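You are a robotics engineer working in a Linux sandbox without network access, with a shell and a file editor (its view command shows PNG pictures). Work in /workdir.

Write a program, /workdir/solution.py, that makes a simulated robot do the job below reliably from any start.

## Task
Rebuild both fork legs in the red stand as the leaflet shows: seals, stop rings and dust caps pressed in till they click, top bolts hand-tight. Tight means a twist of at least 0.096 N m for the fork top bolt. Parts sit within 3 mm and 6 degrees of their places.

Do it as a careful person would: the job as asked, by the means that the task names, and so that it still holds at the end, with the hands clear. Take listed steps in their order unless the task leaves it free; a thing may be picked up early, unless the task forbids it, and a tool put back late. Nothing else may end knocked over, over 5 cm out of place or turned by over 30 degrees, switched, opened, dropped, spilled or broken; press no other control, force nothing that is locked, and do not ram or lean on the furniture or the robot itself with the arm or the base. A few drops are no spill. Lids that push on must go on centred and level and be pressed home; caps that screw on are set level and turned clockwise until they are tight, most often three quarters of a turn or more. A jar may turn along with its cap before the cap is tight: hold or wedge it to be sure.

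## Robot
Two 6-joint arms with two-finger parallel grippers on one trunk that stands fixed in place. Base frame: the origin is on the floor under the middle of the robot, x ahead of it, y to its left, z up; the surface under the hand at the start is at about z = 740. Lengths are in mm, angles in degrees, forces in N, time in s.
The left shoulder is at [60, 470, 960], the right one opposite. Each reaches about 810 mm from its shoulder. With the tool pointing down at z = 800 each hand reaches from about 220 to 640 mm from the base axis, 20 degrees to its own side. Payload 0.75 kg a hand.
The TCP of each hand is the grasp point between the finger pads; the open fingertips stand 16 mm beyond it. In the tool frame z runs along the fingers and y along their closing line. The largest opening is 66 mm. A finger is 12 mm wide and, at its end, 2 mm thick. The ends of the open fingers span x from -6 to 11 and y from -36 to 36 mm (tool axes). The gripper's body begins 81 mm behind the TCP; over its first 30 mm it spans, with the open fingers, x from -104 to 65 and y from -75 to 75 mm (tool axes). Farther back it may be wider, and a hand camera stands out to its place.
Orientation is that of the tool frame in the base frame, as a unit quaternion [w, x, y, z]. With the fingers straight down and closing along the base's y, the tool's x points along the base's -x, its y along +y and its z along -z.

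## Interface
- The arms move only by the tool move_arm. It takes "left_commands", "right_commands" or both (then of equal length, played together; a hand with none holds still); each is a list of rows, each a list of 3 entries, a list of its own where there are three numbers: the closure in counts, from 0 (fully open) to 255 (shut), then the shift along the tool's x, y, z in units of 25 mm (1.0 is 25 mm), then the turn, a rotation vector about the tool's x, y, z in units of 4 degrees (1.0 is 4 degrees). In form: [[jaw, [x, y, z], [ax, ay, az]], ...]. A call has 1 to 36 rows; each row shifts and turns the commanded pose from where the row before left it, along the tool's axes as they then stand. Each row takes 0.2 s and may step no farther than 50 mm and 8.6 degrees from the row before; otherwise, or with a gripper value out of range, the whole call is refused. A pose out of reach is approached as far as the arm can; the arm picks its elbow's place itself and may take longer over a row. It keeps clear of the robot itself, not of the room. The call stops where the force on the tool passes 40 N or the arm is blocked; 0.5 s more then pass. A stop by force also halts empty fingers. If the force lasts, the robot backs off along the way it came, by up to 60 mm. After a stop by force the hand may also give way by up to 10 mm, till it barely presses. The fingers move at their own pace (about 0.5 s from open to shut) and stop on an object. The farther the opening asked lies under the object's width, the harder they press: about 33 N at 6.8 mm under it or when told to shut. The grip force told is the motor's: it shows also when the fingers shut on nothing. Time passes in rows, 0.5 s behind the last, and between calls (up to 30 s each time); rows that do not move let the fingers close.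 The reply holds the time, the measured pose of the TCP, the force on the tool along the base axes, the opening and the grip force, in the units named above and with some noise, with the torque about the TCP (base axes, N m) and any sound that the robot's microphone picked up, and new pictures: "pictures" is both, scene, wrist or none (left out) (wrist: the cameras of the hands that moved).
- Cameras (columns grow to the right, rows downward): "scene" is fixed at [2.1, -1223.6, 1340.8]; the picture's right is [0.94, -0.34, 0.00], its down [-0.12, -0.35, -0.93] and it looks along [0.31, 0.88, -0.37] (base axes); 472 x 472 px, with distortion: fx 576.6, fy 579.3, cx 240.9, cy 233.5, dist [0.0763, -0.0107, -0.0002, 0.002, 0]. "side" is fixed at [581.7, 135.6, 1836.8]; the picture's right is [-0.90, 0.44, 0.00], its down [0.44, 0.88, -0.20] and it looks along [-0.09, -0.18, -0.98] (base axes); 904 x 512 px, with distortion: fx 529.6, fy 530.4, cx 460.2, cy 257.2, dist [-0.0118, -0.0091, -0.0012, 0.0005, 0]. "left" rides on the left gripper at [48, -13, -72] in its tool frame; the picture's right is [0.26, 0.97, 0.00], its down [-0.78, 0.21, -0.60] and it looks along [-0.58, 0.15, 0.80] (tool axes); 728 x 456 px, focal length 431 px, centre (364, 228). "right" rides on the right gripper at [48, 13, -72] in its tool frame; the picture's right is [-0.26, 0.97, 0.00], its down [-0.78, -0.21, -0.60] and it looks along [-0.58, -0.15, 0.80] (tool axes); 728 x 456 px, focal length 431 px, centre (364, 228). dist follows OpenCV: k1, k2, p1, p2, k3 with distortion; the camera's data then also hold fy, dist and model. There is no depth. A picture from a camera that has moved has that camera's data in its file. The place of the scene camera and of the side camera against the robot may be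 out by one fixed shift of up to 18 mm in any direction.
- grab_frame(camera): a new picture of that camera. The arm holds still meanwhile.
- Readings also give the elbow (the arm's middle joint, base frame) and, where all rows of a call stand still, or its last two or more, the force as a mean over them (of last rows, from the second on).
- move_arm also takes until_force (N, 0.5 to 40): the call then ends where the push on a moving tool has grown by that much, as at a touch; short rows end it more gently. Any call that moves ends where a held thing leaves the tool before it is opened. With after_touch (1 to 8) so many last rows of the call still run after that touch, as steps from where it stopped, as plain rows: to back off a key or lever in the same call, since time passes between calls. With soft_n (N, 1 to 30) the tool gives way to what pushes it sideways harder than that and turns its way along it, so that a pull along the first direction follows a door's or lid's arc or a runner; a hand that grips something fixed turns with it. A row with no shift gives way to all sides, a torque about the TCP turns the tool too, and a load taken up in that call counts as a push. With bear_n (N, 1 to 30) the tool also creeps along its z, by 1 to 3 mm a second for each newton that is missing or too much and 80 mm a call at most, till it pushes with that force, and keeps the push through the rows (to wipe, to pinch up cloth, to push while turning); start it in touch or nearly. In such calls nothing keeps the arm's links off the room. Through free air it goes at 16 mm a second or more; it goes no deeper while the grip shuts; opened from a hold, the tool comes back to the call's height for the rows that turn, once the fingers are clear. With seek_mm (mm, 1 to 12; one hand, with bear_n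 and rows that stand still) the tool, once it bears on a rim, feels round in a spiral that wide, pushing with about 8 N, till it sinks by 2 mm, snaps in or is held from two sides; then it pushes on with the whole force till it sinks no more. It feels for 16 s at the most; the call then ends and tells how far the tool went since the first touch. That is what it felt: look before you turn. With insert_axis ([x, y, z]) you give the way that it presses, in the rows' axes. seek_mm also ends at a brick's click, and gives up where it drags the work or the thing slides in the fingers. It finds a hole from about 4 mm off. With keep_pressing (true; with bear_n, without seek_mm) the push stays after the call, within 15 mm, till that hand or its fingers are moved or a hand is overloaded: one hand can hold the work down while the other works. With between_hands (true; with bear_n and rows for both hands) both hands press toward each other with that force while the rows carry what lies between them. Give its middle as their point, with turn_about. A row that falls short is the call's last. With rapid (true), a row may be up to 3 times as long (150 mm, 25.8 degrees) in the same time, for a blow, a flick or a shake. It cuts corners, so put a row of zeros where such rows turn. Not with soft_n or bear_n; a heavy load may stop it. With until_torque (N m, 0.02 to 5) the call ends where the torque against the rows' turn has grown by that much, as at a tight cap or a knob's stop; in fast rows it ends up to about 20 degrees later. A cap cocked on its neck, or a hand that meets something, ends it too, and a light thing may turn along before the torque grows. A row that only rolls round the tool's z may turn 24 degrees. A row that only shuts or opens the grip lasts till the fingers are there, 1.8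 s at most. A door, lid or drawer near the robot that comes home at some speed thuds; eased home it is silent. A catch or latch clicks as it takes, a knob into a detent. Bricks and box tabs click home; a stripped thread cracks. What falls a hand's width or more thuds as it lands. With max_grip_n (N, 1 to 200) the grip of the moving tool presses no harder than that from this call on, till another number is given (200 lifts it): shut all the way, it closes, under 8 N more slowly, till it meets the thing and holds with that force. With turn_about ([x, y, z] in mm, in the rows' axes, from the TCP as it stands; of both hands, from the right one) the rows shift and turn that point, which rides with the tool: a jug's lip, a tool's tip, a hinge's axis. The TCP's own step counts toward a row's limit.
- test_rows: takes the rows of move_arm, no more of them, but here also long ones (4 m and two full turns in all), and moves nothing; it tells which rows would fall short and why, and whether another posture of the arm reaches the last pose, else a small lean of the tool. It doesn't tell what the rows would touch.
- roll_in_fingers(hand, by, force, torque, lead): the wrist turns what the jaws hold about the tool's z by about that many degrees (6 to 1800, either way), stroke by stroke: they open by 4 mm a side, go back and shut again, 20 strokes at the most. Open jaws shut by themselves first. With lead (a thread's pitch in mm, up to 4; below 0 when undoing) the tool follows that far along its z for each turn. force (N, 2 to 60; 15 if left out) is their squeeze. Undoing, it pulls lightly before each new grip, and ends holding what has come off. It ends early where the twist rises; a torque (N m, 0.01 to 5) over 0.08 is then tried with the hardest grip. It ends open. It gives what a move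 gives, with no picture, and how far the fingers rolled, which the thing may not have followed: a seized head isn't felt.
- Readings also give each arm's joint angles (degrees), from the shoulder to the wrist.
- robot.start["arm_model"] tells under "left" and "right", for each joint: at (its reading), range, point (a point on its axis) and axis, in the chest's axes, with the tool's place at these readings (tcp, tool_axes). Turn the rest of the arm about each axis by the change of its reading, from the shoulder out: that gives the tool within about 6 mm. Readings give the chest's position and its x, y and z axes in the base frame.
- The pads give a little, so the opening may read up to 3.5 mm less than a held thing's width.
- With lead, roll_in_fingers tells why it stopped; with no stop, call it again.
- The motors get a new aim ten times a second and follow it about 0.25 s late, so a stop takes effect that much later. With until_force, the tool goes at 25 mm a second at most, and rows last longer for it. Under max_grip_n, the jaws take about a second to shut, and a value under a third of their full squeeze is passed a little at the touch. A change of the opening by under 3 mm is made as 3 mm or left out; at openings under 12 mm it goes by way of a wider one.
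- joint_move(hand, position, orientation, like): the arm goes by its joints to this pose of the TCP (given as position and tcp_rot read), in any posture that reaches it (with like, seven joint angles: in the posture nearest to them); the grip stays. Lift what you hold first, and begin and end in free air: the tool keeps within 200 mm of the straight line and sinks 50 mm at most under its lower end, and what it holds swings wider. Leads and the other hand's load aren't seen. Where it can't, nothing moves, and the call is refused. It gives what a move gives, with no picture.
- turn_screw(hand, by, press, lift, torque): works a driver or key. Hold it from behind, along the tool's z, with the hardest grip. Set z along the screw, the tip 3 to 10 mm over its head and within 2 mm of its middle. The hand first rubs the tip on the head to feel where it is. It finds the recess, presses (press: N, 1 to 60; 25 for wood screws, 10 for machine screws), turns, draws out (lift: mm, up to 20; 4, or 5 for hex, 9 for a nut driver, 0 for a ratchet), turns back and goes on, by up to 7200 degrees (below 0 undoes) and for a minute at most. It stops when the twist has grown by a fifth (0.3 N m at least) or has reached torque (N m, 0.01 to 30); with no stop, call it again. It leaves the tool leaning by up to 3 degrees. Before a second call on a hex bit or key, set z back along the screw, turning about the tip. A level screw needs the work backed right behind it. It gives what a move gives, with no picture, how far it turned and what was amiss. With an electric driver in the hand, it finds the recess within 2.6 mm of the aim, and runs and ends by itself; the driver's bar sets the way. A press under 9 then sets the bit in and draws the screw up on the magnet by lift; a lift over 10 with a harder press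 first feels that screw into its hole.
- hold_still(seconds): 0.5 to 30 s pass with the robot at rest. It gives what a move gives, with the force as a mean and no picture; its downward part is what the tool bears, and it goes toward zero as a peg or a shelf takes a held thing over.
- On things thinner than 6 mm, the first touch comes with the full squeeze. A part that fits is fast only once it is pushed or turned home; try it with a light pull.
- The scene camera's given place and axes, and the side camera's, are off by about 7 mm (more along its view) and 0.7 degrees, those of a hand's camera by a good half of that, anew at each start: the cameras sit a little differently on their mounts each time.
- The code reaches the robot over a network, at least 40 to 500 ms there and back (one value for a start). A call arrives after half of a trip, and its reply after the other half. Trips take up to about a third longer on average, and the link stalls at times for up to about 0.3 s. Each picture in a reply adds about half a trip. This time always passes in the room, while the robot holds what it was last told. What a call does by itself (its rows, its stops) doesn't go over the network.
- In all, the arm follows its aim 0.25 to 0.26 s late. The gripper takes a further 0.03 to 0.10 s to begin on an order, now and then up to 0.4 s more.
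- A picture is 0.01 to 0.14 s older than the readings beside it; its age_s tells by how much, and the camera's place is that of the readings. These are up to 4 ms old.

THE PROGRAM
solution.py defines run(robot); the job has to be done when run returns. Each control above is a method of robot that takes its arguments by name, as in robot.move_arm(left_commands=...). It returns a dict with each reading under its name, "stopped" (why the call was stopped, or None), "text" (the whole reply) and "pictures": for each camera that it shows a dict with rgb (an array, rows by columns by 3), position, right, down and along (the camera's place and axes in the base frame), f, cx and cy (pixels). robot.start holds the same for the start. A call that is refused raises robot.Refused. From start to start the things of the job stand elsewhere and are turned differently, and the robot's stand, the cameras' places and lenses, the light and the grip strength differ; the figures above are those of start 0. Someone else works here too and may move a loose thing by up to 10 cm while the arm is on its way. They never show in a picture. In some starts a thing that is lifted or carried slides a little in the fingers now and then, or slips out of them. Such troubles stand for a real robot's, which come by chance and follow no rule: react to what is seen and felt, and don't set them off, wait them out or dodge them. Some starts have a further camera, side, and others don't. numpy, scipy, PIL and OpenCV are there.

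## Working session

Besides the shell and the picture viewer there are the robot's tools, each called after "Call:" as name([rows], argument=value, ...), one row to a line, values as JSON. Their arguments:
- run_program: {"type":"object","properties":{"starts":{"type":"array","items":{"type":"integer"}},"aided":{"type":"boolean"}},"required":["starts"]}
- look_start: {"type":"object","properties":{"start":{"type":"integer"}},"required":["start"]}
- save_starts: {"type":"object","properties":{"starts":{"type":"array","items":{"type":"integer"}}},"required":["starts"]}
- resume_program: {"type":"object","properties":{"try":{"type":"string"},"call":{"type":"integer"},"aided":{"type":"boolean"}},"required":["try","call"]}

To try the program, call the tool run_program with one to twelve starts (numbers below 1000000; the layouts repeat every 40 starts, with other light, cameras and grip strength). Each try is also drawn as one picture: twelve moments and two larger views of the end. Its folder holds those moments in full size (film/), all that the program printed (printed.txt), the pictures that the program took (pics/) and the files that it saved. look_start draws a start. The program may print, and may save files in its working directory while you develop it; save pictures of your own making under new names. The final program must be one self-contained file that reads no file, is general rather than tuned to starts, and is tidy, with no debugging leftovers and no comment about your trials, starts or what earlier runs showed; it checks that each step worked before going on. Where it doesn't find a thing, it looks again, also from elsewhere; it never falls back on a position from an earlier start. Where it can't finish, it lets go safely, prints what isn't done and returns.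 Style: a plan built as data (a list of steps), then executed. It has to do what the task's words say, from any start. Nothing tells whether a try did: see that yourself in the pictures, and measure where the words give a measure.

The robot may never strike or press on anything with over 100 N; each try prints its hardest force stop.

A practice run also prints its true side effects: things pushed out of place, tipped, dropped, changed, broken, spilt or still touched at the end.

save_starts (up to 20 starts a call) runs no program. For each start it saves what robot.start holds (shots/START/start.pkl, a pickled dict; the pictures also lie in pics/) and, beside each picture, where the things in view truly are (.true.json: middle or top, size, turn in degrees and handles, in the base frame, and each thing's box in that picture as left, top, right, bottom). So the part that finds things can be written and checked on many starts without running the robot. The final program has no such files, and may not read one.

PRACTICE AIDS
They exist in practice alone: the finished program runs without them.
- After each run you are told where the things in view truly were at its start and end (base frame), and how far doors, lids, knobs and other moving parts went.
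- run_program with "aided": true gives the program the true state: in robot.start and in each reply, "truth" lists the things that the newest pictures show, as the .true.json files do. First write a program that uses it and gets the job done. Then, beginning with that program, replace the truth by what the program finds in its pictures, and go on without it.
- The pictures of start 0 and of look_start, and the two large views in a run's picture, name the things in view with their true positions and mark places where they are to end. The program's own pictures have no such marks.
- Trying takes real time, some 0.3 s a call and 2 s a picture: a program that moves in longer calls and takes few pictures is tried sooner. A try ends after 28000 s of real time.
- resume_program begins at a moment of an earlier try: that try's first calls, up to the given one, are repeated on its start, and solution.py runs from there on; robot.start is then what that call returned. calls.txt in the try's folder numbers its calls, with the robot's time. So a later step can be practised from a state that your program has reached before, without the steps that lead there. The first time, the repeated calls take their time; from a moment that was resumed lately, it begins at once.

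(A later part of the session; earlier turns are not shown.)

```bash
cd /workdir; cat src/78_screwing.py src/80_plan.py; cat exp/devlog.py; cat tools/build.py tools/st.sh
```

```text
# ---------------------------------------------------------------------------------------------------- screwing

BOLT_SEATED = 1067.5
HAND_TIGHT = 0.15
HEADINGS = np.arange(-180, 180, 3)
# The lengths of a stroke to choose from, each with its cost.
STROKES = ((114, 0), (60, 3), (48, 12), (30, 25))


def heading_of(pose):
    return np.degrees(np.arctan2(pose[1, 2], pose[0, 2]))


class Mechanic(Fitter):
    """Screws the top bolt in by strokes of the whole arm round the bolt, while the other hand holds the tube."""

    def swing(self, arm, poses):
        """Turns the gripped bolt through the poses. Tells whether the twist has stopped it."""
        stopped = arm.follow(arm.joints_for(poses), touching=True, until_torque=HAND_TIGHT)
        if stopped and "torque" not in stopped:
            raise Trouble("the %s arm was %s" % (arm.hand, stopped))
        return bool(stopped)

    def start_thread(self, arm):
        """Gives the bolt its first turn before the fingers leave it, so that the thread takes it level."""
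        bolt = self.over(arm, -7.5) @ arm.held.pose
        poses = turned_about(bolt, -np.arange(0, 61, 5)) @ inverse(arm.held.pose)
        q = arm.joints_for(poses)
        free = np.isfinite(pose_costs(arm, [shifted(poses, Z * 8)], arm.gap, fingers=-3)) & (arm.apart(q, arm.other.q) > 12)
        count = np.argmin(np.r_[free & (np.abs(np.diff(q, axis=0, prepend=q[:1])).max(1) < 25), False])
        if count > 1:
            self.swing(arm, poses[:count])

    def holds_on_tube(self, helper, ahead):
        """The helper's best poses on the other arm's tube, each with its cost."""
        ways = list(itertools.product(range(54, 103, 6), (0, 180), (992, 1004, 1016, 1028)))
        grasps = np.array([grasp(tilt, roll, height, ahead) for tilt, roll, height in ways])
        holds = (turned_about(frame(LEG[helper.other.hand]), HEADINGS[::1 + (ahead > 5)])[None] @ grasps[:, None])
        given = np.array([[max(tilt - 90, 0) / 6 + max(height - 1016, 0) / 6] for tilt, _, height in ways])
        costs = pose_costs(helper, [holds, self.before(holds)], 46, fingers=0, given=given).ravel()
        return [(costs[k], holds.reshape(-1, 4, 4)[k]) for k in np.argsort(costs)[:min(40, np.isfinite(costs).sum())]]

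    def plan_strokes(self, arm):
        """The helper's pose on the tube, and the grasp and the range of headings for the strokes."""
        helper, leg = arm.other, LEG[arm.hand]
        ways = list(itertools.product(range(55, 80, 6), (0, 180)))
        grasps = np.array([grasp(tilt, roll, 3, 1) for tilt, roll in ways])
        poses = turned_about(frame(leg + Z * 1070), HEADINGS)[None] @ grasps[:, None]
        q = arm.joints_for(poses)
        costs = pose_costs(arm, [poses, shifted(poses, Z * 28)], 32, [(arm.hand, "tube")],
                           given=np.array([[(tilt - 55) / 8 + 3 * (roll == 180)] for tilt, roll in ways]))
        usable, best = np.isfinite(costs) & (np.abs(np.gradient(q, axis=1)).max(-1) < 12), (np.inf,)
        for ahead in (7, 3, 0) * int(usable.any()):
            for hold_cost, hold in self.holds_on_tube(helper, ahead):
                free = usable.copy()
                free[usable] = arm.apart(q[usable], helper.joints_for(hold)) > 12
                for span, cost in STROKES:
                    worst = maximum_filter1d(np.where(free, costs, np.inf), span // 3 + 1, mode="constant", cval=np.inf)
                    way, middle = np.unravel_index(worst.argmin(), worst.shape)
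                    best = min(best, (hold_cost + worst.min() + cost, hold, grasps[way], HEADINGS[middle] + span / 2,
                                      HEADINGS[middle] - span / 2), key=lambda plan: plan[0])
            if np.isfinite(best[0]):
                return best[1:]
        raise Trouble("the hands find no way to hold the tube and turn the bolt")

    def hold_tube(self, helper, hold):
        self.unanchor(helper)
        helper.jaw = jaw_for(46)
        helper.travel(helper.joints_for(self.before(hold)))
        anchor(self.look(helper)[0], SHAPES["capped leg"], frame(LEG[helper.other.hand]))
        helper.glide(hold)
        helper.settle(hold, PINCH[:3, 3], 0.8, 2.0, 5, height=2.0)
        helper.set_gap(0, 2, max_grip_n=200)
        if abs(helper.gap - 25.3) > 3:
            raise Trouble("the %s hand has not got hold of the tube" % helper.hand)

    def measure_bolt(self, arm, bolt):
        """The bolt's pose on the tube, from a fresh look."""
        views, mouth = self.look(arm), mouth_of(arm.hand, "bolt")
        anchor(views[0], *mouth, [(SHAPES["bolt"], bolt)])
        fits = [fit_body(views, SHAPES["bolt"], start, [0.5, 0.5, 1.2, 0.3, 0.3, 14], others=[mouth])
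                for start in turned_about(bolt, (0, 30))]
        pose, share, _ = max(fits, key=lambda fit: fit[1])
        if share < 0.35:
            self.doubt(arm.hand, "bolt", "the bolt is not seen on the tube")
        pose = fit_together(views, mouth, SHAPES["bolt"], pose, [0.3, 0.3, 0.7, 0.2, 0.2, 4], frame(pose[:3, 3]))
        return frame(LEG[arm.hand] + Z * pose[2, 3], about(2, np.degrees(np.arctan2(pose[1, 0], pose[0, 0]))))

    def screw_tight(self, hand, kind):
        arm, helper = self.arms[hand], self.arms[hand].other
        hold, way, high, low = self.plan_strokes(arm)
        flats = 60 * max(1, round((high - low) / 60))
        lead, pinch = min(flats - (high - low), 12), carry(inverse(way), Z * 7)

        def around(headings, height):
            return turned_about(frame(LEG[hand] + Z * height), headings) @ way

        self.park(arm)
        self.hold_tube(helper, hold)
        bolt = frame(LEG[hand] + Z * SEATS[kind].height)
        arm.jaw = jaw_for(33)
        arm.travel(arm.joints_for(around(high, bolt[2, 3] + 24)))
        bolt = self.measure_bolt(arm, bolt)
        arm.glide(around(high, bolt[2, 3] + 1), 5)
        stops, past_seat, turned = 0, 0.0, 0.0
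        while stops < 2 and past_seat < 720:
            if turned > 3400:
                raise Trouble("the bolt does not go down")
            bolt = self.measure_bolt(arm, bolt)
            height, seated = bolt[2, 3], bolt[2, 3] < BOLT_SEATED + 0.7
            start = min(high, high + lead - (high + lead + 8 - np.degrees(np.arctan2(bolt[1, 0], bolt[0, 0]))) % 60 + 8)
            start = max(start, low + 12)
            arm.glide(around(start, height + 0.5))
            arm.settle(around(start, height + 0.3), pinch, 0.9, 2.5, 3)
            arm.set_gap(0, 2, max_grip_n=200)
            if not 16.5 < arm.gap < 23.5:
                raise Trouble("the fingers have missed the bolt's head")
            tight = self.swing(arm, around(np.linspace(start, low, int((start - low) / (3 if seated else 7)) + 2)[1:], height - 1))
            end = heading_of(arm.pose)
            stops, turned = (stops + tight) * seated, turned + max(start - end, 30)
            past_seat += (start - end) * (height < BOLT_SEATED + 0.2)
            bolt = frame(LEG[hand] + Z * height, about(2, end))
            arm.set_gap(33, 1)
            arm.follow(arm.joints_for(around(np.linspace(end, high, int(abs(high - end) / 7) + 3)[1:], height + 1)))
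        arm.glide(shifted(arm.pose, Z * 28), 7)
        self.park(arm)
        helper.set_gap(46, 2)
        helper.glide(self.before(helper.pose), 10, touching=True)
# ---------------------------------------------------------------------------------------------------- the plan

@dataclass(frozen=True)
class Step:
    leg: str
    kind: str
    actions: tuple
    words: str


LEAFLET = (
    ("washer", (Mechanic.put_in,), "washer into the mouth"),
    ("seal", (Mechanic.put_in, Mechanic.drive_home), "oil seal pressed till it clicks"),
    ("ring", (Mechanic.put_in, Mechanic.drive_home), "stop ring pressed till it clicks"),
    ("tube", (Mechanic.put_in,), "tube in, gold end down"),
    ("cap", (Mechanic.put_in, Mechanic.press_cap), "dust cap over the tube and pressed home"),
    ("damper", (Mechanic.put_in,), "damper into the tube, head up"),
    ("spring", (Mechanic.put_in,), "spring into the tube"),
    ("spacer", (Mechanic.put_in,), "spacer onto the spring"),
    ("bolt", (Mechanic.put_in, Mechanic.screw_tight), "top bolt hand-tight"),
)
TRIES, TRY_WITH_NEW_SURVEY = 9, 4


def make_plan(mechanic):
    """Both legs in the leaflet's order, first the one that lies farther from the arm that helps with it."""
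    legs = sorted(HANDS, key=lambda hand: -norm((LEG[hand] - mechanic.arms[hand].other.base)[:2]))
    return [Step(leg, kind, actions, "%s leg, %s" % (leg, words)) for leg in legs for kind, actions, words in LEAFLET]


def recover(mechanic):
    """Brings both hands into free air after a trouble, and finds what has been lost."""
    for arm in mechanic.arms.values():
        arm.claims = []
        if arm.held and norm((carry(arm.pose, mechanic.tip(arm)) - LEG[arm.hand])[:2]) < 15:
            mechanic.lift_out(arm, 25)
        elif arm.held and arm.clearance(arm.q)[0] < TRAVEL_ROOM:
            arm.glide(shifted(arm.pose, Z * 30), 6, touching=True)
        elif arm.clearance(arm.q)[0] < TRAVEL_ROOM:
            arm.set_gap(min(FULL_GAP, max(arm.gap + 10, 34)), 2)
            arm.clear_off()
    for arm in mechanic.arms.values():
        if arm.lost:
            mechanic.trace(arm)


def attempt(mechanic, words, actions, *arguments):
    """Carries some actions out, and tries again after a trouble. Tells whether they are done."""
    for count in range(TRIES):
        try:
            if count:
                recover(mechanic)
            if count == TRY_WITH_NEW_SURVEY and arguments:
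                empty_hands(mechanic)
                mechanic.take_stock()
            for action in actions:
                action(mechanic, *arguments)
            return True
        except Trouble as trouble:
            print("%s: %s" % (words, trouble))
    return False


def empty_hands(mechanic):
    recover(mechanic)
    for arm in mechanic.arms.values():
        if arm.held:
            mechanic.put_aside(arm)


def park_arms(mechanic):
    for arm in mechanic.arms.values():
        mechanic.park(arm)


def run(robot):
    mechanic = Mechanic(robot)
    ready = attempt(mechanic, "finding the parts", (Mechanic.take_stock,))
    undone = []
    for step in make_plan(mechanic):
        if not ready or any(other.leg == step.leg for other in undone):
            undone.append(step)
        elif not attempt(mechanic, step.words, step.actions, step.leg, step.kind):
            undone.append(step)
            attempt(mechanic, "letting go", (empty_hands,))
    attempt(mechanic, "taking the hands away", (park_arms,))
    for step in undone:
        print("not done:", step.words)


# ---- dev wrapper: logging, checkpoints, resume
import pickle,time,os,functools,traceback,copy,io
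np.set_printoptions(precision=2,suppress=True,linewidth=200)
LOG=open('log.txt','w'); STATE=dict(n=0,t=0,views=0,depth=0,truth=None); RECORD=open('record.pkl','wb'); T0=time.time()
def log(*a): print('%4d %6.0f'%(STATE['n'],STATE['t']),'  '*STATE['depth'],*a,file=LOG,flush=True)
class Spy:
    def __init__(s,robot): s.robot=robot; s.start=robot.start; s.Refused=robot.Refused
    def move_arm(s,**kw):
        r=s.robot.move_arm(**kw); STATE['n']+=1; STATE['t']=r['time_s']
        if r.get('truth'): STATE['truth']=r['truth']['things'] if isinstance(r['truth'],dict) else r['truth']
        extra=[l for l in r['text'].split('\n') if not l.startswith(('left_','right_','time_s','chest','left joints','right joints','truth','stops so far'))]
        STATE['last']={k:v for k,v in r.items() if 'torque' in k}
        if extra: log('!!',' | '.join(extra)[:200])
        if STATE['t']>CAP: log('TIME CAP'); raise Finished
        return r
def brief(x):
    if isinstance(x,Arm): return x.hand
    if isinstance(x,View): return 'v%d'%x.id
    if isinstance(x,Part): return '%s@%s'%(x.kind,brief(x.pose))
    if isinstance(x,Shape): return next((k for k,v in SHAPES.items() if v is x),'shape')
    if isinstance(x,Pick): return 'cost %.1f gap %.0f'%(x.cost,x.gap)+('' if x.grasp is None else ' tilt %.0f roll %d'%(angle_between(x.grasp[:3,2],-Z),180*(x.grasp[2,0]>0)))
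    if isinstance(x,np.ndarray):
        if x.shape==(4,4): return '%s^%s'%(x[:3,3].round(1).tolist(),(x[:3,2]*57.3).round(1).tolist())
        return str(x.round(1).tolist()) if x.size<7 else '..'
    if isinstance(x,(float,np.floating)): return '%.2f'%x
    if isinstance(x,(list,tuple)): return '('+' '.join(brief(y) for y in x)+')' if len(x)<5 else '..'
    return str(x)[:24]
def truth_of(kind,place):
    T=[(np.array(t['centre'])-STATE.get('kit',0),t) for t in STATE['truth'] or [] if kind in t['name'].split()]
    if not T: return ''
    c,t=min(T,key=lambda t:norm(t[0]-place)); return 'TRUE %s tilt %s yaw %s'%(c.tolist(),t['tilt'],t['yaw']) if norm(c-place)<40 else 'TRUE far'
def arm_state(a):
    s='| q %s gap %.1f/%.1f F %s'%(a.q.round().astype(int).tolist(),a.gap,a.grip_force,np.round(a.force).astype(int).tolist())
    if a.held: p=a.pose@a.held.pose; s+=' held %s'%brief(p)
    return s
def wrap(owner,name,args=slice(1,None),enter=False,after=None):
    f=owner[name] if isinstance(owner,dict) else getattr(owner,name)
    @functools.wraps(f)
    def g(*a,**k):
        if STATE.get('quiet'): return f(*a,**k)
        head=name+' '+' '.join(brief(x) for x in a[args]); n=STATE['n']
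        if enter: log('>',head)
        STATE['depth']+=enter
        try: r=f(*a,**k)
        finally: STATE['depth']-=enter
        if not enter or r is not None or after: log('<' if enter else '',name if enter else head,'->',brief(r),after(a,r,n) if after else '')
        return r
    owner.__setitem__(name,g) if isinstance(owner,dict) else setattr(owner,name,g)
_init=View.__init__
def init(s,arm,p):
    _init(s,arm,p); s.id=STATE['views']; STATE['views']+=1
    pickle.dump(dict(id=s.id,n=STATE['n'],hand=arm.hand,q=s.q,gap=s.gap,other_q=s.other_q,other_gap=s.other_gap,camera=s.camera,mount=getattr(arm,'mount'),other_tool=arm.other.pose,
        held=arm.held and (arm.held.kind,arm.held.pose.copy()),truth=STATE['truth'],kit=STATE.get('kit'),png=cv2.imencode('.webp',s.rgb,[cv2.IMWRITE_WEBP_QUALITY,97])[1]),RECORD); RECORD.flush()
View.__init__=init
G=globals()
wrap(Arm,'travel',slice(0,1),after=lambda a,r,n:arm_state(a[0])+' miss %s'%(a[0].q-a[1]).round(1).tolist())
wrap(Arm,'glide',slice(0,1),after=lambda a,r,n:'miss %s '%brief(a[0].pose[:3,3]-a[1][:3,3])+arm_state(a[0]))
wrap(Arm,'settle',slice(0,1),after=lambda a,r,n:'%d calls, miss %s'%(STATE['n']-n,brief(a[0].miss(a[1],a[2],a[0].above(a[1],a[2])>2)[:3]))+' above %.1f'%a[0].above(a[1],a[2]))
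wrap(Arm,'set_gap',slice(0,2),after=lambda a,r,n:'gap %.1f force %.1f'%(a[0].gap,a[0].grip_force))
wrap(Arm,'dip',slice(2,3),after=lambda a,r,n:'point %s '%brief(carry(a[0].pose,a[1]))+arm_state(a[0]))
_follow=Arm.follow; NUDGES=open('nudges.pkl','wb')
def follow(s,path,touching=False,**k):
    d=dict(n=STATE['n'],hand=s.hand,q0=s.q.copy(),goal=path[-1].copy(),prev=(path[-2] if len(path)>1 else s.q).copy(),rows=len(path),sag=s.sag.copy(),slack=s.slack.copy(),heading=s.heading.copy(),aim0=np.copy(s.aim),touching=touching,held=s.held and s.held.kind)
    try: return _follow(s,path,touching,**k)
    finally: d.update(q1=s.q.copy(),force=s.force); pickle.dump(d,NUDGES); NUDGES.flush()
Arm.follow=follow
_push=Arm.push
def push(s,point,forces):
    play=s.play; seen=[]
    def spy(*a,**k):
        r=play(*a,**k); seen.append('%s z%.1f'%(np.round(s.force).astype(int).tolist(),carry(s.pose,point)[2])); return r
    s.play=spy
    try: _push(s,point,forces)
    finally: del s.play; log('push',*seen)
Arm.push=push
_fit=fit_body
def fit_body(views,shape,pose,*a,**k):
    r=_fit(views,shape,pose,*a,**k)
    if not STATE.get('quiet'): log('   fit',brief(views),brief(shape),'moved',brief(r[0][:3,3]-pose[:3,3]),'turn %.1f'%norm(turn_vector(r[0][:3,:3]@pose[:3,:3].T)),'share %.2f'%r[1],r[2])
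    return r
wrap(G,'refit',slice(0,2),after=lambda a,r,n:truth_of(a[1],r[0].place))
wrap(G,'plan_pick',slice(0,2))
_spot=spot
def spot(views,kind,*a):
    STATE['quiet']=True
    try: r=_spot(views,kind,*a)
    finally: STATE['quiet']=False
    log('spot',kind,len(views),[brief(x) for x in r if x[1]>.4]); return r
def held_truth(a,r,n):
    arm=a[1][0] if isinstance(a[1],list) else a[1]
    if not arm.held: return ''
    p=arm.pose@arm.held.pose; return 'held %s tip %s %s bases %s'%(brief(p),brief(carry(p,Z*arm.held.shape.bottom)),truth_of(arm.held.kind,p[:3,3]),' '.join(brief(x.base-SHOULDER[x.hand]-a[0].calibrations[x.hand].x[6:9]) for x in (arm,arm.other)))
wrap(Mechanic,'gauge',slice(1,2),True,held_truth); wrap(Mechanic,'find_in_hand',slice(1,2),False,held_truth)
for name in 'search take set_down relay bring_over centre enter lead_in inspect trace find_cap start_thread hold_tube tamp take_stock press_cap'.split(): wrap(Mechanic,name,slice(1,3),True)
for name in 'plan_strokes'.split(): wrap(Mechanic,name,slice(1,3))
wrap(Mechanic,'measure_bolt',slice(1,2),after=lambda a,r,n:'yaw %.0f '%np.degrees(np.arctan2(r[1,0],r[0,0]))+truth_of('bolt',r[:3,3]))
wrap(Mechanic,'swing',slice(1,2),after=lambda a,r,n:'heading %.0f gap %.1f tq %s helper gap %.1f'%(heading_of(a[1].pose),a[1].gap,STATE['last'][a[1].hand+'_torque'],a[1].other.gap))
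wrap(G,'recover',slice(0,0),True)
_print=print
def print(*a,**k):
    _print(*a,**k)
    if 'file' not in k: log('PRINT',*a)
class Saver(pickle.Pickler):
    def persistent_id(s,o):
        if isinstance(o,Spy): return 'robot'
        if isinstance(o,type) and o.__name__ in G and G[o.__name__] is o and o.__module__==Arm.__module__: return 'class '+o.__name__
        if isinstance(o,View): return 'none'
def checkpoint(m,index):
    Saver(open('state%d.pkl'%index,'wb')).dump((m,STATE)); log('CHECKPOINT',index,'call',STATE['n'],'real %.0f cpu %.0f'%(time.time()-T0,time.process_time()))
_attempt=attempt; _make_plan=make_plan; _Mechanic=Mechanic
class Finished(BaseException): pass
def attempt(m,words,actions,*step):
    if not step: return True if RESUME and 'finding' in words else _attempt(m,words,actions)
    index=STATE['plan'].index(step)
    if index<FIRST or step[1] in SKIP: return True
    checkpoint(m,index)
    if index>LAST: raise Finished
    log('STEP',index,*step); r=_attempt(m,words,actions,*step); log('DONE' if r else 'FAILED',index,*step); return r
def make_plan(m):
    plan=_make_plan(m); STATE['plan']=[(s.leg,s.kind) for s in plan]
    for h,c in m.calibrations.items(): log('calibration',h,c.x)
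    log('parts',*[brief(p) for p in m.room.parts if p.kind not in HOLDERS],{k:m.missing(k) for k in STOCK if m.missing(k)}); return plan
_run=run
def run(robot):
    spy=Spy(robot)
    if robot.start.get('truth'):
        T=robot.start['truth']; T=T['things'] if isinstance(T,dict) else T
        for t in T:
            if t['name']=='chrome fork tube' and t['centre'][2]<775 and not RESUME: STATE['kit']=np.array(t['centre'])-[564,225 if t['centre'][1]>0 else -225,768]
    if RESUME:
        class Loader(pickle.Unpickler):
            def persistent_load(s,i): return spy if i=='robot' else None if i=='none' else G[i[6:]]
        m,st=Loader(open('/workdir/runs/%s/state%d.pkl'%(RESUME,FIRST),'rb')).load(); STATE.update(st)
        for c in m.calibrations.values(): c.views=[]
        G['Mechanic']=lambda r:m
    try: _run(spy)
    except Finished: pass
    except BaseException: log(traceback.format_exc()); raise
    log('END real %.0f cpu %.0f'%(time.time()-T0,time.process_time()))
import glob,sys,os
def source(upto='99'): return '\n\n'.join(open(f).read() for f in sorted(glob.glob('/workdir/src/*.py')) if f.split('/')[-1][:2]<=upto)
if __name__=='__main__':
    a=sys.argv[1:]
    if a and a[0]=='dev':   # dev [last] [run first]
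        text=source()+'\nLAST=%s; RESUME=%r; FIRST=%s; SKIP=%r; CAP=%s\n'%(a[1] if len(a)>1 else 99,a[2] if len(a)>2 else None,a[3] if len(a)>3 else 0,os.environ.get('SKIP','').split(),os.environ.get('CAP',4500))+open('/workdir/exp/devlog.py').read()
    elif a: text=source('79')+'\n\n'+'\n\n'.join(open(f).read() for f in a)
    else: text=source()
    compile(text,'solution','exec'); open('/workdir/solution.py','w').write(text)
#!/bin/bash
# st.sh run stepindex pattern : lines of one step that match
f=/workdir/runs/$1/log.txt
awk -v k=$2 '$3=="STEP"{on=($4==k)} on' $f | grep -E "$3" | grep -v -E '!! stops so far: [0-9]+, the hardest at [0-9]+ N$' | sed -e 's/, /,/g' -e 's/  */ /g' -e 's/stops so far[^|]*//' -e 's/; the commanded pose.*//' -e 's/\.0\b//g' -e 's/ bases.*//' -e 's/ yaw [-0-9.]*$//' -e 's/| q \[[^]]*\]//' -e 's/ -> None//' -e 's/,57\.[0-9]\]/]/g' | awk '{$2="";print}' | cut -c1-${W:-170}
```

```bash
cd /workdir; ls runs | tail -8; W=190 tools/st.sh 051_start44 8 'measure_bolt|swing|set_gap|PRINT|settle|take|plan_pick|start_thread|plan_strokes|enter' | head -90
```

```text
049_start6
050_start6
051_start40
051_start43
051_start44
051_start50
051_start59
051_start69
503  > take right bolt@[392.6,-336,761.2]^[0.1,-0.4]
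504  plan_pick right bolt@[392.6,-336,761.2]^[0.1,-0.4] -> cost -1 gap 38 tilt 54 roll 0
510  settle right -> True 1 calls,miss [-0.2,0.2,0.4] above -0.4
511  set_gap right 0.00 gap 21 force 32.7
513  < take -> True
519  settle right -> True 1 calls,miss [0.4,0.1,-0] above 3.4
520  > enter (right left) 0.00
522  < enter -> True
522  > start_thread right
523  swing right -> False heading -16 gap 21 tq [-0.06,-0.02,0.03] helper gap 66
524  set_gap right 33.40 gap 33 force 0.1
527  plan_strokes right -> ([458.4,-54.1,1005.3]^[42.6,-38.3,0] [-7.1,0,19]^[46.9,0,-32.9] 90.00 -24.00)
534  settle left -> True 1 calls,miss [0.3,0.6,1.8] above -1.8
535  set_gap left 0 gap 25.5 force 32.8
537  measure_bolt right -> [465,-60,1071.4]^[0,0] yaw 44 TRUE far
539  measure_bolt right -> [465,-60,1071.1]^[0,0] yaw 44 TRUE far
541  settle right -> True 1 calls,miss [-0.7,-0.2,-0.3] above 0.3
542  set_gap right 0 gap 20.2 force 32.9
543  swing right -> False heading -24 gap 18.2 tq [-0.01,-0.27,-0.07] helper gap 25.5
544  set_gap right 33 gap 33.2 force 0.1
546  measure_bolt right -> [465,-60,1070.9]^[0,0] yaw 7 TRUE far
549  settle right -> True 2 calls,miss [0.2,-0.4,0.5] above -0.5
550  set_gap right 0 gap 21 force 33.4
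551  swing right -> False heading -24 gap 21 tq [-0.12,0.14,-0.17] helper gap 25.5
552  set_gap right 33 gap 33 force 0.1
554  measure_bolt right -> [465,-60,1070.6]^[0,0] yaw -23 TRUE far
555  settle right -> True 0 calls,miss [-0.9,0.1,-0.8] above 0.8
556  set_gap right 0 gap 20.8 force 32.9
557  swing right -> False heading -23 gap 20 tq [-0.11,-0.03,-0.09] helper gap 25.5
558  set_gap right 33 gap 33 force 0.1
560  measure_bolt right -> [465,-60,1070.3]^[0,0] yaw -7 TRUE far
564  settle right -> False 3 calls,miss [0.4,0.4,1.3] above -1.3
565  set_gap right 0 gap 21 force 32.9
566  swing right -> False heading -24 gap 21 tq [0.24,-0.33,0.3] helper gap 25.5
567  set_gap right 33 gap 33 force 0
569  measure_bolt right -> [465,-60,1070.1]^[0,0] yaw -22 TRUE far
572  settle right -> True 2 calls,miss [0.4,-0.5,0.4] above -0.4
573  set_gap right 0 gap 20.8 force 32.7
574  swing right -> False heading -23 gap 18.2 tq [0.27,0.03,0.17] helper gap 25.5
575  set_gap right 33 gap 33.2 force 0.1
577  measure_bolt right -> [465,-60,1069.8]^[0,0] yaw 6 TRUE far
580  settle right -> True 2 calls,miss [0.2,-0.3,0.2] above -0.2
581  set_gap right 0 gap 21 force 32.8
582  swing right -> False heading -24 gap 21 tq [0.18,-0.37,0.3] helper gap 25.5
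583  set_gap right 33 gap 33 force 0
585  measure_bolt right -> [465,-60,1069.6]^[0,0] yaw -23 TRUE far
587  settle right -> True 1 calls,miss [0.4,-0.3,0.7] above -0.7
588  set_gap right 0 gap 21 force 33.1
589  swing right -> False heading -23 gap 20.5 tq [0.2,-0.35,0.28] helper gap 25.5
590  set_gap right 33 gap 32.5 force 0
592  measure_bolt right -> [465,-60,1069.3]^[0,0] yaw -13 TRUE far
594  settle right -> True 1 calls,miss [-0.3,0.7,0.7] above -0.7
595  set_gap right 0 gap 21 force 33.2
596  swing right -> False heading -23 gap 21 tq [0.24,-0.37,0.34] helper gap 25.5
597  set_gap right 33 gap 33 force 0.2
599  measure_bolt right -> [465,-60,1069.1]^[0,0] yaw -23 TRUE far
600  settle right -> True 0 calls,miss [-0.6,0.1,-0.7] above 0.7
601  set_gap right 0 gap 21 force 33.4
602  swing right -> False heading -23 gap 20.8 tq [0.26,-0.07,0.31] helper gap 25.5
603  set_gap right 33 gap 32.8 force 0.1
605  measure_bolt right -> [465,-60,1068.1]^[0,0] yaw -14 TRUE far
609  settle right -> False 3 calls,miss [0,1,0.3] above -0.3
610  set_gap right 0 gap 21 force 33.4
611  swing right -> False heading -24 gap 21 tq [0.09,-0.23,0.29] helper gap 25.5
612  set_gap right 33 gap 33 force 0.1
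614  measure_bolt right -> [465,-60,1068]^[0,0] yaw -23 TRUE far
616  settle right -> True 1 calls,miss [0.8,0,0.5] above -0.5
617  set_gap right 0 gap 20.8 force 33.1
619  swing right -> False heading -23 gap 20.8 tq [-0.01,-0.14,0.1] helper gap 25.5
620  set_gap right 33 gap 32.8 force 0
622  measure_bolt right -> [465,-60,1068.3]^[0,0] yaw -14 TRUE far
624  settle right -> True 1 calls,miss [0.3,-0.2,-0.4] above 0.4
625  set_gap right 0 gap 21 force 33
626  swing right -> False heading -24 gap 21 tq [0.01,-0.22,-0.07] helper gap 25.5
627  set_gap right 33 gap 33 force 0.1
629  measure_bolt right -> [465,-60,1068.1]^[0,0] yaw -23 TRUE far
633  settle right -> True 3 calls,miss [0.5,-0.1,-0.9] above 0.9
634  set_gap right 0 gap 21 force 32.6
636  swing right -> False heading -23 gap 20.8 tq [0.17,-0.33,0.31] helper gap 25.5
637  set_gap right 33 gap 32.8 force 0.1
639  measure_bolt right -> [465,-60,1067.9]^[0,0] yaw -14 TRUE far
641  settle right -> True 1 calls,miss [-0.2,-0.1,0.3] above -0.3
642  set_gap right 0 gap 21 force 33.3
643  swing right -> False heading -24 gap 21 tq [-0.04,0,-0.03] helper gap 25.5
644  set_gap right 33 gap 33 force 0.1
646  measure_bolt right -> [465,-60,1067]^[0,0] yaw -23 TRUE far
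647  settle right -> True 0 calls,miss [-0.2,0.3,0.1] above -0.1
648  set_gap right 0 gap 20.8 force 32.7
650  swing right -> False heading -24 gap 18.5 tq [-0.15,0.09,-0.24] helper gap 25.5
651  set_gap right 33 gap 32.5 force 0.1
```

```bash
cd /workdir; cat tools/rec.py; cat tools/capstat.py; cat tools/dryrun.py | head -80; ls tools exp
```

```text
from dev import *
def record(run,ids=None):
    V={}
    with open(f'/workdir/runs/{run}/record.pkl','rb') as f:
        while True:
            try: s=pickle.load(f)
            except Exception: break
            if ids is None or s['id'] in ids:
                v=fake(cv2.imdecode(s['png'],1),s['camera'],s['mount'],s['gap'],s['other_tool'],s['other_gap']); v.s=s; v.id=s['id']; V[s['id']]=v
    return V
def crop(v,centre,size=40,px=300,gamma=.75):
    uv=v.project(np.array([centre],float))[0]; d=norm(v.camera[:3,3]-centre); r=size*430/d
    M=np.array([[px/2/r,0,px/2-uv[0]*px/2/r],[0,px/2/r,px/2-uv[1]*px/2/r]])
    im=cv2.warpAffine((255*(v.rgb/255.)**gamma).astype(np.uint8),M,(px,px),flags=cv2.INTER_CUBIC)
    cv2.putText(im,'v%d n%d'%(v.id,v.s['n']),(3,14),0,.45,(255,255,0),1); return im
if __name__=='__main__':
    run=sys.argv[1]; c=[float(x) for x in sys.argv[2].split(',')]; ids=[int(x) for x in sys.argv[3:]]
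    V=record(run,ids); mont([crop(V[i],np.array(c[:3]),*c[3:4]) if c[0] else cv2.resize(V[i].rgb,None,fx=.6,fy=.6,interpolation=cv2.INTER_AREA) for i in ids],4 if c[0] else 3,'/workdir/view/a.png')
from dev import *
import re,glob
for run in sys.argv[1:]:
    L=open(f'/workdir/runs/{run}/log.txt').read().split('\n')
    R={}
    with open(f'/workdir/runs/{run}/record.pkl','rb') as f:
        while True:
            try: s=pickle.load(f)
            except Exception: break
            s.pop('png'); R[s['id']]=s
    for i,l in enumerate(L):
        m=re.search(r'> inspect (\w+) cap@(\[.*?\])\^(\[.*?\])',l)
        if not m: continue
        n=int(l.split()[0]); hand=m[1]; p=np.array(eval(m[2]))
        v=[s for s in R.values() if s['n']<n and s['hand']==hand and s['held']][-1]
        tool=v['camera']@inverse(v['mount']); f=unit(tool[:3,2]*[1,1,0]); c=np.cross(Z,f)
        fits=[]
        for k in L[i+1:i+40]:
            if 'find_cap' in k or '< inspect' in k: break
            mm=re.search(r'refit .* \(cap@(\[.*?\])\^(\[.*?\]) ([\d.]+)\)',k)
            if mm: fits.append((float(mm[3]),np.array(eval(mm[1])),np.array(eval(mm[2]))))
        s,q,a=max(fits,key=lambda t:t[0]); d=p-LEG[hand]; e=q-LEG[hand]
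        print(run[-7:],hand[0],'tilt %.0f roll %d'%(angle_between(tool[:3,2],-Z),180*(tool[2,0]>0)),'rel fwd %.1f side %.1f z %.1f'%(d@f,d@c,p[2]),'lean %.1f %.1f'%(np.array(eval(m[3]))@f,np.array(eval(m[3]))@c),'->',('PERCH s %.2f fwd %.1f side %.1f z %.1f lean %.0f %.0f'%(s,e@f,e@c,q[2],a@f,a@c)) if s>.45 else 'ok %.2f'%s)
"""logic and reach test without vision or physics"""
exec(open('/workdir/tools/fakebot.py').read())
import collections,traceback
KIND={'spring spacer':'spacer','fork oil seal':'seal','fork dust cap':'cap','fork top bolt':'bolt'}
def parts_of(k):
    d=kit(k); P=[Part(kind,holder_pose(kind,h)) for h in HANDS for kind in HOLDERS]+[Part('driver',frame(DRIVER_HOME))]
    for t in truth(k):
        if t['name'] in KIND:
            c=np.array(t['centre'])-d; R=np.eye(3)
            if t['tilt']>50: R=about(2,t['yaw']+90)@about(1,t['tilt'])
            elif t['tilt']>1: R=about(1,-t['tilt']) if c[0]<400 else about(1,t['tilt'])
            P.append(Part(KIND[t['name']],frame(c,R)))
    rng=np.random.default_rng(k)
    for kind in ('cap','bolt','seal','spacer'):
        while sum(p.kind==kind for p in P)<2:
            c=np.array([rng.uniform(320,480),rng.uniform(-460,-110),0]); c[2]=floor_at(c[:2])-SHAPES[kind].bottom
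            r=Room(); r.parts=P
            if r.distance(c[None]+Z*25+circle(30))[0:].min()>16 and not any(taken(c+e,P) for e in circle(32)) and abs(abs(c[1])-385)>32: P.append(Part(kind,frame(c)))
    return P
class Dry(FakeBot):
    def move_arm(s,**kw):
        r=super().move_arm(**kw)
        for h in HANDS:
            if s.jaw[h]==255: r[h+'_finger_gap']=s.width[h]
        if s.snap: r['text']='heard: snap'; s.snap=False
        return r
def dry(k,verbose=False):
    d=kit(k); bot=Dry(k); bot.width={h:25.3 for h in HANDS}; bot.snap=False; m=Mechanic(bot); t0=time.time(); g=globals(); notes=[]
    for h in HANDS: m.calibrations[h]=Calibration(m.arms[h],d+[4,0,0])
    m.room.put_robot(-d); m.room.parts=parts_of(k)
    g['anchor']=lambda *a,**k:True; g['fit_together']=lambda v,kn,s,p,*a:p; g['refit']=lambda v,kind,p,*a,**k:(Part(kind,p),.55)
    View.__init__=lambda s,arm,p:s.__dict__.update(arm=arm,camera=arm.pose@arm.mount)
    m.find_in_hand=lambda *a:True; m.search=lambda *a:None; View.shows=lambda s,p,*a:np.ones(len(p),bool); m.find_cap=lambda *a:True
    grip=m.grip
    def grip2(arm,part): bot.width[arm.hand]=HANDLING[part.kind].width-1; grip(arm,part)
    m.grip=grip2
    def push(s,point,forces): bot.snap=len(forces)>1
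    Arm.push=push
    def inspect(arm,part):
        leg=LEG[arm.hand]; kind=part.kind
        if kind=='tube': m.room.columns[arm.hand,'tube']=(leg,13,TUBE_TOP)
        m.views_of(arm,leg+Z*mouth_of(arm.hand,'cap' if kind=='tube' else kind)[0].top,35 if kind in OUT_IN_THE_OPEN else 65)
        if kind in('seal',) and not m.tamp(arm,Part(kind,frame(leg+Z*(mouth_of(arm.hand,kind)[0].top+3),about(0,20)))): notes.append('untamped '+arm.hand[0]+kind)
        if kind=='cap': m.cap_height[arm.hand]=965; m.room.columns[arm.hand,'cap']=(leg,20,CAP_TOP)
        if kind=='bolt': m.room.columns[arm.hand,'tube']=(leg,13,TUBE_TOP+19)
        m.fitted.add((arm.hand,kind)); return True
    m.inspect=inspect; relay=m.relay
    def relay2(arm,part,*a): notes.append('relay '+part.kind); return relay(arm,part,*a)
    m.relay=relay2; plan=m.plan_strokes; state={}
    def plan2(arm):
        r=plan(arm); bot.width={arm.hand:18.3,arm.other.hand:25.3}; state['z']=1069.; notes.append('strokes %s tilt %.0f roll %s %d..%d'%(arm.hand[0],angle_between(r[1][:3,2],-Z),r[1][2,0]>0,r[2],r[3])); return r
    m.plan_strokes=plan2
    def mb(arm,b): state['z']=max(state['z']-.4,1067.5); return frame(LEG[arm.hand]+Z*state['z'],b[:3,:3])
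    m.measure_bolt=mb; watch=m.watch
    def watch2(arm,t):
        r=watch(arm,t)
        if len(r)<2: notes.append('unwatched '+arm.hand[0]+'-'+arm.held.kind)
        return r
    m.watch=watch2; move=bot.move_arm; worst=[99,None]
    for step in make_plan(m):
        t=bot.t; c=time.time()
        try:
            for a in step.actions: a(m,step.leg,step.kind)
        except Trouble as e:
            notes.append('%s-%s: %s'%(step.leg[0],step.kind,e))
            if verbose: traceback.print_exc()
            for a in m.arms.values(): a.held=None; a.claims=[]
            try: recover(m)
            except Trouble as e: notes.append('RECOVER %s'%e)
        if verbose: print(step.leg,step.kind,'%.0f s, cpu %.1f'%(bot.t-t,time.time()-c))
    print(k,d[:2].astype(int),'sim %.0f calls %d pics %d cpu %.0f'%(bot.t,bot.calls,bot.pics,time.time()-t0),'; '.join(notes),flush=True)
if sys.argv[0].endswith('dryrun.py'):
    for k in sys.argv[1:]:
        if k!='-v': dry(int(k),'-v' in sys.argv)
exp:
body.py
devlog.py
e1.py
e10.py
e11.py
e12.py
e13.py
e14.py
e15.py
e16.py
e17.py
e18.py
e19.py
e2.py
e20.py
e21.py
e22.py
e23.py
e24.py
e25.py
e26.py
e3.py
e4.py
e5.py
e6.py
e7.py
e8.py
e9.py
h.py
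s1.py

tools:
__pycache__
armfit.py
build.py
caltest.py
capstat.py
defl.py
defl2.py
defl3.py
dev.py
dryrun.py
ed.py
fakebot.py
gauge.py
kin.py
kitfit.py
layouts.py
lg.sh
lib.py
meas.py
mont.py
nudges.py
ortho.py
oval.py
reach.py
rec.py
screw.py
sfm.py
show.py
st.sh
state.py
surveys.py
track.py
truths.py
```

```bash
cd /workdir; W=190 tools/st.sh 051_start44 8 'measure_bolt|swing|set_gap .* 0 |PRINT|settle|!!' | tail -n +72 | head -40; echo; W=190 tools/st.sh 051_start44 17 'measure_bolt|swing|set_gap .* 0 |PRINT|settle|!!|plan_str' | tail -n 75
```

```text
659  measure_bolt right -> [465,-60,1066.6]^[0,0] yaw 30 TRUE far
662  settle right -> True 2 calls,miss [0.3,-0.3,0.8] above -0.8
663  set_gap right 0 gap 21 force 33
665  swing right -> False heading -23 gap 18.5 tq [-0.26,0.07,-0.39] helper gap 25.5
668  measure_bolt right -> [465,-60,1067.2]^[0,0] yaw 4 TRUE far
671  settle right -> True 2 calls,miss [-0.3,-0.2,0.7] above -0.7
672  set_gap right 0 gap 21 force 32.8
673  !! stopped in row 14 (right hand): the torque grew by the amount asked
673  swing right -> True heading 33 gap 18.2 tq [-0.38,0.28,-0.21] helper gap 25.5

1431  set_gap left 0 gap 21 force 32.9
1432  swing left -> False heading -78 gap 21 tq [0.3,0.09,-0.29] helper gap 25.5
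1435  measure_bolt left -> [465,60,1068.6]^[0,0] yaw -77 TRUE [464,61,1069] tilt 0
1436  settle left -> True 0 calls,miss [0.2,-0.2,-0.5] above 0.5
1437  set_gap left 0 gap 21 force 33
1438  swing left -> False heading -78 gap 21 tq [-0.18,-0.07,0.1] helper gap 25.5
1441  measure_bolt left -> [465,60,1068.7]^[0,0] yaw -76 TRUE [464,61,1069] tilt 0
1445  settle left -> True 3 calls,miss [-0,-0.4,-0.4] above 0.4
1446  set_gap left 0 gap 21 force 33
1447  swing left -> False heading -78 gap 21 tq [-0.18,-0.16,0.04] helper gap 25.5
1450  measure_bolt left -> [465,60,1068.1]^[0,0] yaw -76 TRUE [464,61,1069] tilt 0
1451  settle left -> True 0 calls,miss [0.6,-0.2,0.3] above -0.3
1452  set_gap left 0 gap 21 force 32.7
1453  swing left -> False heading -78 gap 21 tq [-0.3,-0.24,0.18] helper gap 25.5
1456  measure_bolt left -> [465,60,1068]^[0,0] yaw -74 TRUE [464,61,1069] tilt 0
1457  settle left -> True 0 calls,miss [0.3,-0.4,1] above -1
1458  set_gap left 0 gap 21 force 33.2
1459  swing left -> False heading -78 gap 21 tq [0.05,0.21,-0.35] helper gap 25.5
1462  measure_bolt left -> [465,60,1067.9]^[0,0] yaw -71 TRUE [464,61,1069] tilt 0
1465  settle left -> True 2 calls,miss [0.7,-0.5,-0.2] above 0.2
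1466  set_gap left 0 gap 21 force 32.9
1467  swing left -> False heading -78 gap 20.5 tq [-0.19,-0.27,0.04] helper gap 25.5
1470  measure_bolt left -> [465,60,1067.9]^[0,0] yaw -68 TRUE [464,61,1068] tilt 0
1472  settle left -> True 1 calls,miss [0.3,-0.5,-0] above 0
1473  set_gap left 0 gap 21 force 33.1
1474  swing left -> False heading -78 gap 21 tq [0.04,0.18,-0.35] helper gap 25.5
1477  measure_bolt left -> [465,60,1067.9]^[0,0] yaw -80 TRUE [464,61,1068] tilt 0
1480  settle left -> True 2 calls,miss [0.3,-0.3,-0.7] above 0.7
1481  set_gap left 0 gap 21 force 32.9
1482  swing left -> False heading -78 gap 21 tq [-0.29,-0.24,0.22] helper gap 25.5
1485  measure_bolt left -> [465,60,1068]^[0,0] yaw -76 TRUE [464,61,1068] tilt 0
1487  settle left -> True 1 calls,miss [0.1,0.1,0] above -0
1488  set_gap left 0 gap 21 force 32.6
1489  swing left -> False heading -78 gap 21 tq [-0.33,-0.28,0.19] helper gap 25.5
1492  measure_bolt left -> [465,60,1068]^[0,0] yaw -74 TRUE [464,61,1068] tilt 0
1493  settle left -> True 0 calls,miss [-0,-0.2,-0] above 0
1494  set_gap left 0 gap 21 force 32.6
1495  swing left -> False heading -78 gap 21 tq [-0.12,0.08,-0.02] helper gap 25.5
1498  measure_bolt left -> [465,60,1067.6]^[0,0] yaw -76 TRUE [464,61,1068] tilt 0
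1502  settle left -> False 3 calls,miss [-0.2,-0.6,-1.8] above 1.8
1503  set_gap left 0 gap 21 force 33.4
1504  swing left -> False heading -77 gap 18.2 tq [-0.15,-0.16,0.33] helper gap 25.5
1507  measure_bolt left -> [465,60,1067.2]^[0,0] yaw -48 TRUE [464,61,1068] tilt 0
1511  settle left -> False 3 calls,miss [0.7,-0.6,4.8] above -4.8
1512  set_gap left 0 gap 24.5 force 33.7
1512  PRINT left leg,top bolt hand-tight: the fingers have missed the bolt's head
1516  plan_strokes left -> ([457.5,55.7,1006.9]^[49.4,28.5,-6] [-8.7,0,18.1]^[50.1,0,-27.8] -18.00 -78.00)
1520  settle right -> True 0 calls,miss [-0.3,0.5,1] above -1
1521  set_gap right 0 gap 25.5 force 32.9
1524  PRINT left leg,top bolt hand-tight: the bolt is not seen on the tube
1530  plan_strokes left -> ([457.5,56.7,1008.5]^[51.2,22.8,-11.9] [-8.7,0,18.1]^[50.1,0,-27.8] -45.00 -75.00)
1535  settle right -> True 1 calls,miss [-0.5,-0.1,-0.6] above 0.6
1536  set_gap right 0 gap 25.2 force 33.1
1538  PRINT left leg,top bolt hand-tight: the bolt is not seen on the tube
1610  plan_strokes left -> ([456.8,57.3,1006.9]^[54.2,17.6,-6] [-8.7,0,18.1]^[50.1,0,-27.8] -21.00 -81.00)
1615  settle right -> True 1 calls,miss [-0.2,-0.4,-0.2] above 0.2
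1616  set_gap right 0 gap 25.5 force 33.2
1619  PRINT left leg,top bolt hand-tight: the bolt is not seen on the tube
1625  plan_strokes left -> ([457.1,56.5,1006.9]^[52.1,23.2,-6] [-8.7,0,18.1]^[50.1,0,-27.8] -18.00 -78.00)
1630  settle right -> True 1 calls,miss [0.3,-0.1,0.1] above -0.1
1631  set_gap right 0 gap 25.2 force 32.8
1634  PRINT left leg,top bolt hand-tight: the bolt is not seen on the tube
1640  plan_strokes left -> ([457.1,56.5,1006.9]^[52.1,23.2,-6] [-8.7,0,18.1]^[50.1,0,-27.8] -18.00 -78.00)
1645  settle right -> True 1 calls,miss [0.1,-0.1,-0.7] above 0.7
1646  set_gap right 0 gap 25.2 force 33.3
1649  PRINT left leg,top bolt hand-tight: the bolt is not seen on the tube
1655  plan_strokes left -> ([457.5,55.7,1006.9]^[49.4,28.5,-6] [-8.7,0,18.1]^[50.1,0,-27.8] -18.00 -78.00)
1660  settle right -> True 1 calls,miss [-0.2,-0.1,-1.4] above 1.4
1661  set_gap right 0 gap 25.5 force 32.8
1664  PRINT left leg,top bolt hand-tight: the bolt is not seen on the tube
1670  plan_strokes left -> ([457.5,55.7,1006.9]^[49.4,28.5,-6] [-8.7,0,18.1]^[50.1,0,-27.8] -18.00 -78.00)
1677  settle right -> True 3 calls,miss [0.4,0.2,-0.9] above 0.9
1678  set_gap right 0 gap 25.5 force 33.3
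1681  PRINT left leg,top bolt hand-tight: the bolt is not seen on the tube
1690  PRINT not done: left leg,top bolt hand-tight
```

```bash
cd /workdir/tools; OMP_NUM_THREADS=1 timeout 200 python3 capstat.py 051_start40 051_start43 051_start44 051_start59 051_start69 2>&1 | tail -30; cd ..; W=200 tools/st.sh 051_start44 4 'set_gap|PRINT|settle|!!|dip|inspect|enter|gauge ->|take' | head -60
```

```text
start40 l tilt 50 roll 180 rel fwd -0.9 side 0.0 z 1073.7 lean -1.2 0.8 -> ok 0.42
start40 r tilt 45 roll 180 rel fwd -0.1 side -0.2 z 1075.1 lean -0.2 0.1 -> PERCH s 0.53 fwd -0.2 side -1.6 z 1072.4 lean -1 -14
start43 l tilt 46 roll 180 rel fwd 0.3 side 0.3 z 1076.6 lean 0.7 -0.0 -> PERCH s 0.49 fwd 0.9 side 0.1 z 1078.0 lean -20 -21
start43 r tilt 47 roll 180 rel fwd 0.6 side -0.1 z 1078.0 lean -0.4 0.2 -> PERCH s 0.71 fwd 0.8 side -3.0 z 1071.6 lean 7 -15
start43 r tilt 50 roll 180 rel fwd -0.1 side -0.4 z 1075.4 lean 0.1 0.4 -> PERCH s 0.72 fwd -2.2 side -2.2 z 1071.8 lean -1 -13
start43 r tilt 53 roll 180 rel fwd -0.6 side -0.0 z 1076.0 lean 1.3 0.2 -> PERCH s 0.79 fwd -1.3 side 0.1 z 1071.2 lean -11 -4
start43 r tilt 49 roll 180 rel fwd 0.8 side 0.1 z 1075.5 lean 0.4 -0.4 -> ok 0.28
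start44 r tilt 45 roll 180 rel fwd 0.4 side -0.2 z 1074.3 lean 0.7 -0.9 -> PERCH s 0.75 fwd -1.2 side -2.4 z 1069.7 lean 1 -13
start44 r tilt 50 roll 180 rel fwd -0.0 side 0.5 z 1074.9 lean 0.6 0.5 -> ok 0.29
start44 l tilt 58 roll 0 rel fwd -0.7 side -0.4 z 1078.8 lean -1.5 -1.0 -> PERCH s 0.76 fwd -2.4 side 0.1 z 1070.6 lean -15 4
start44 l tilt 61 roll 180 rel fwd -0.2 side 0.3 z 1073.9 lean 0.9 -0.7 -> PERCH s 0.78 fwd -0.7 side 0.7 z 1067.6 lean -0 8
start44 l tilt 61 roll 180 rel fwd -0.2 side 0.6 z 1074.1 lean 0.8 -0.4 -> ok 0.31
start59 l tilt 45 roll 180 rel fwd -0.3 side -1.1 z 1075.9 lean 1.0 -1.1 -> PERCH s 0.67 fwd -0.3 side -2.1 z 1070.1 lean -6 -15
start59 l tilt 51 roll 180 rel fwd -0.3 side 0.7 z 1075.0 lean 0.8 0.2 -> PERCH s 0.66 fwd -0.0 side 1.8 z 1070.0 lean -6 14
start59 l tilt 50 roll 180 rel fwd 0.3 side -0.3 z 1074.7 lean 0.4 0.7 -> ok 0.28
start59 r tilt 45 roll 180 rel fwd -0.2 side 0.5 z 1075.2 lean 1.6 0.2 -> ok 0.27
start69 r tilt 42 roll 180 rel fwd -0.0 side 0.1 z 1078.5 lean 0.1 -0.6 -> PERCH s 0.57 fwd -0.4 side 2.0 z 1069.9 lean -15 -21
start69 r tilt 42 roll 180 rel fwd 0.0 side 0.0 z 1066.0 lean 0.0 0.0 -> ok 0.40
311  > take right cap@[327.3,-335.1,757.5]^[0.1,0.7]
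329  settle right -> False 11 calls,miss [-1.1,-0.4,-0.8] above 0.8
330  set_gap right 46.50 gap 47 force 0
331  set_gap right 41.50 gap 42 force 2.9
333  < take -> True
336  < gauge -> True held [466,-61.5,1098.2]^[-0.1,0.2] tip [466,-61.5,1089.7] TRUE far
338  < gauge -> True held [465.3,-61.2,1080.3]^[0.4,0.4] tip [465.2,-61.2,1071.8] TRUE far
344  settle right -> False 6 calls,miss [-0,-0.4,-0.1] above 7.2
345  < gauge -> True held [463.8,-60.1,1081.8]^[0.5,0.1] tip [463.7,-60.1,1073.3] TRUE far
345  > enter (right left) 0.00
346  dip 6.97 point [465.1,-59.7,1066.2] gap 42/3 F [2,0,1] held [465.3,-59.6,1074.7]^[1.1,0.4]
347  < gauge -> True held [465.3,-59.7,1074.3]^[1.1,0.3] tip [465.1,-59.7,1065.8] TRUE far
347  < enter -> True
348  set_gap right 56 gap 56 force 0
349  > inspect right cap@[465.3,-59.7,1074.3]^[1.1,0.3]
351  < inspect -> True
351  PRINT right leg,dust cap over the tube and pressed home: the cap has not gone into its place
351  > take right cap@[466.8,-62,1069.7]^[12.4,-4,55.8]
359  settle right -> True 1 calls,miss [0.4,0.6,-0.4] above 0.4
360  set_gap right 46.50 gap 47 force 0
361  set_gap right 41.50 gap 44 force 13.2
363  < take -> True
366  < gauge -> True held [463.2,-58.2,1100.7]^[-0.2,0] tip [463.3,-58.2,1092.2] TRUE far
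368  < gauge -> True held [465.3,-60.1,1082.6]^[-0.2,-0.1] tip [465.4,-60.1,1074.1] TRUE far
373  settle right -> True 5 calls,miss [0.1,0.2,-0.1] above 5.7
374  < gauge -> True held [463.9,-60.9,1080.2]^[0.2,0.1] tip [463.9,-60.9,1071.7] TRUE far
374  > enter (right left) 0.00
375  dip 5.41 point [464.7,-59.6,1066.3] gap 44/13.4 F [-1,-2,-3] held [464.8,-59.5,1074.8]^[0.5,0.7]
376  < gauge -> True held [464.9,-59.5,1074.9]^[0.5,0.6] tip [464.8,-59.6,1066.4] TRUE far
376  < enter -> True
377  set_gap right 56 gap 56 force 0.1
378  > inspect right cap@[464.9,-59.5,1074.9]^[0.5,0.6]
382  < inspect -> True
389  set_gap right 29.50 gap 30 force 0.1
390  settle right -> True 1 calls,miss [-0.1,-0,-0.2] above 7.2
391  dip 9.24 point [465.5,-59.3,973.5] gap 30/0 F [-1,0,-2]
393  !! heard: snap
396  set_gap right 46 gap 46 force 0.1
```

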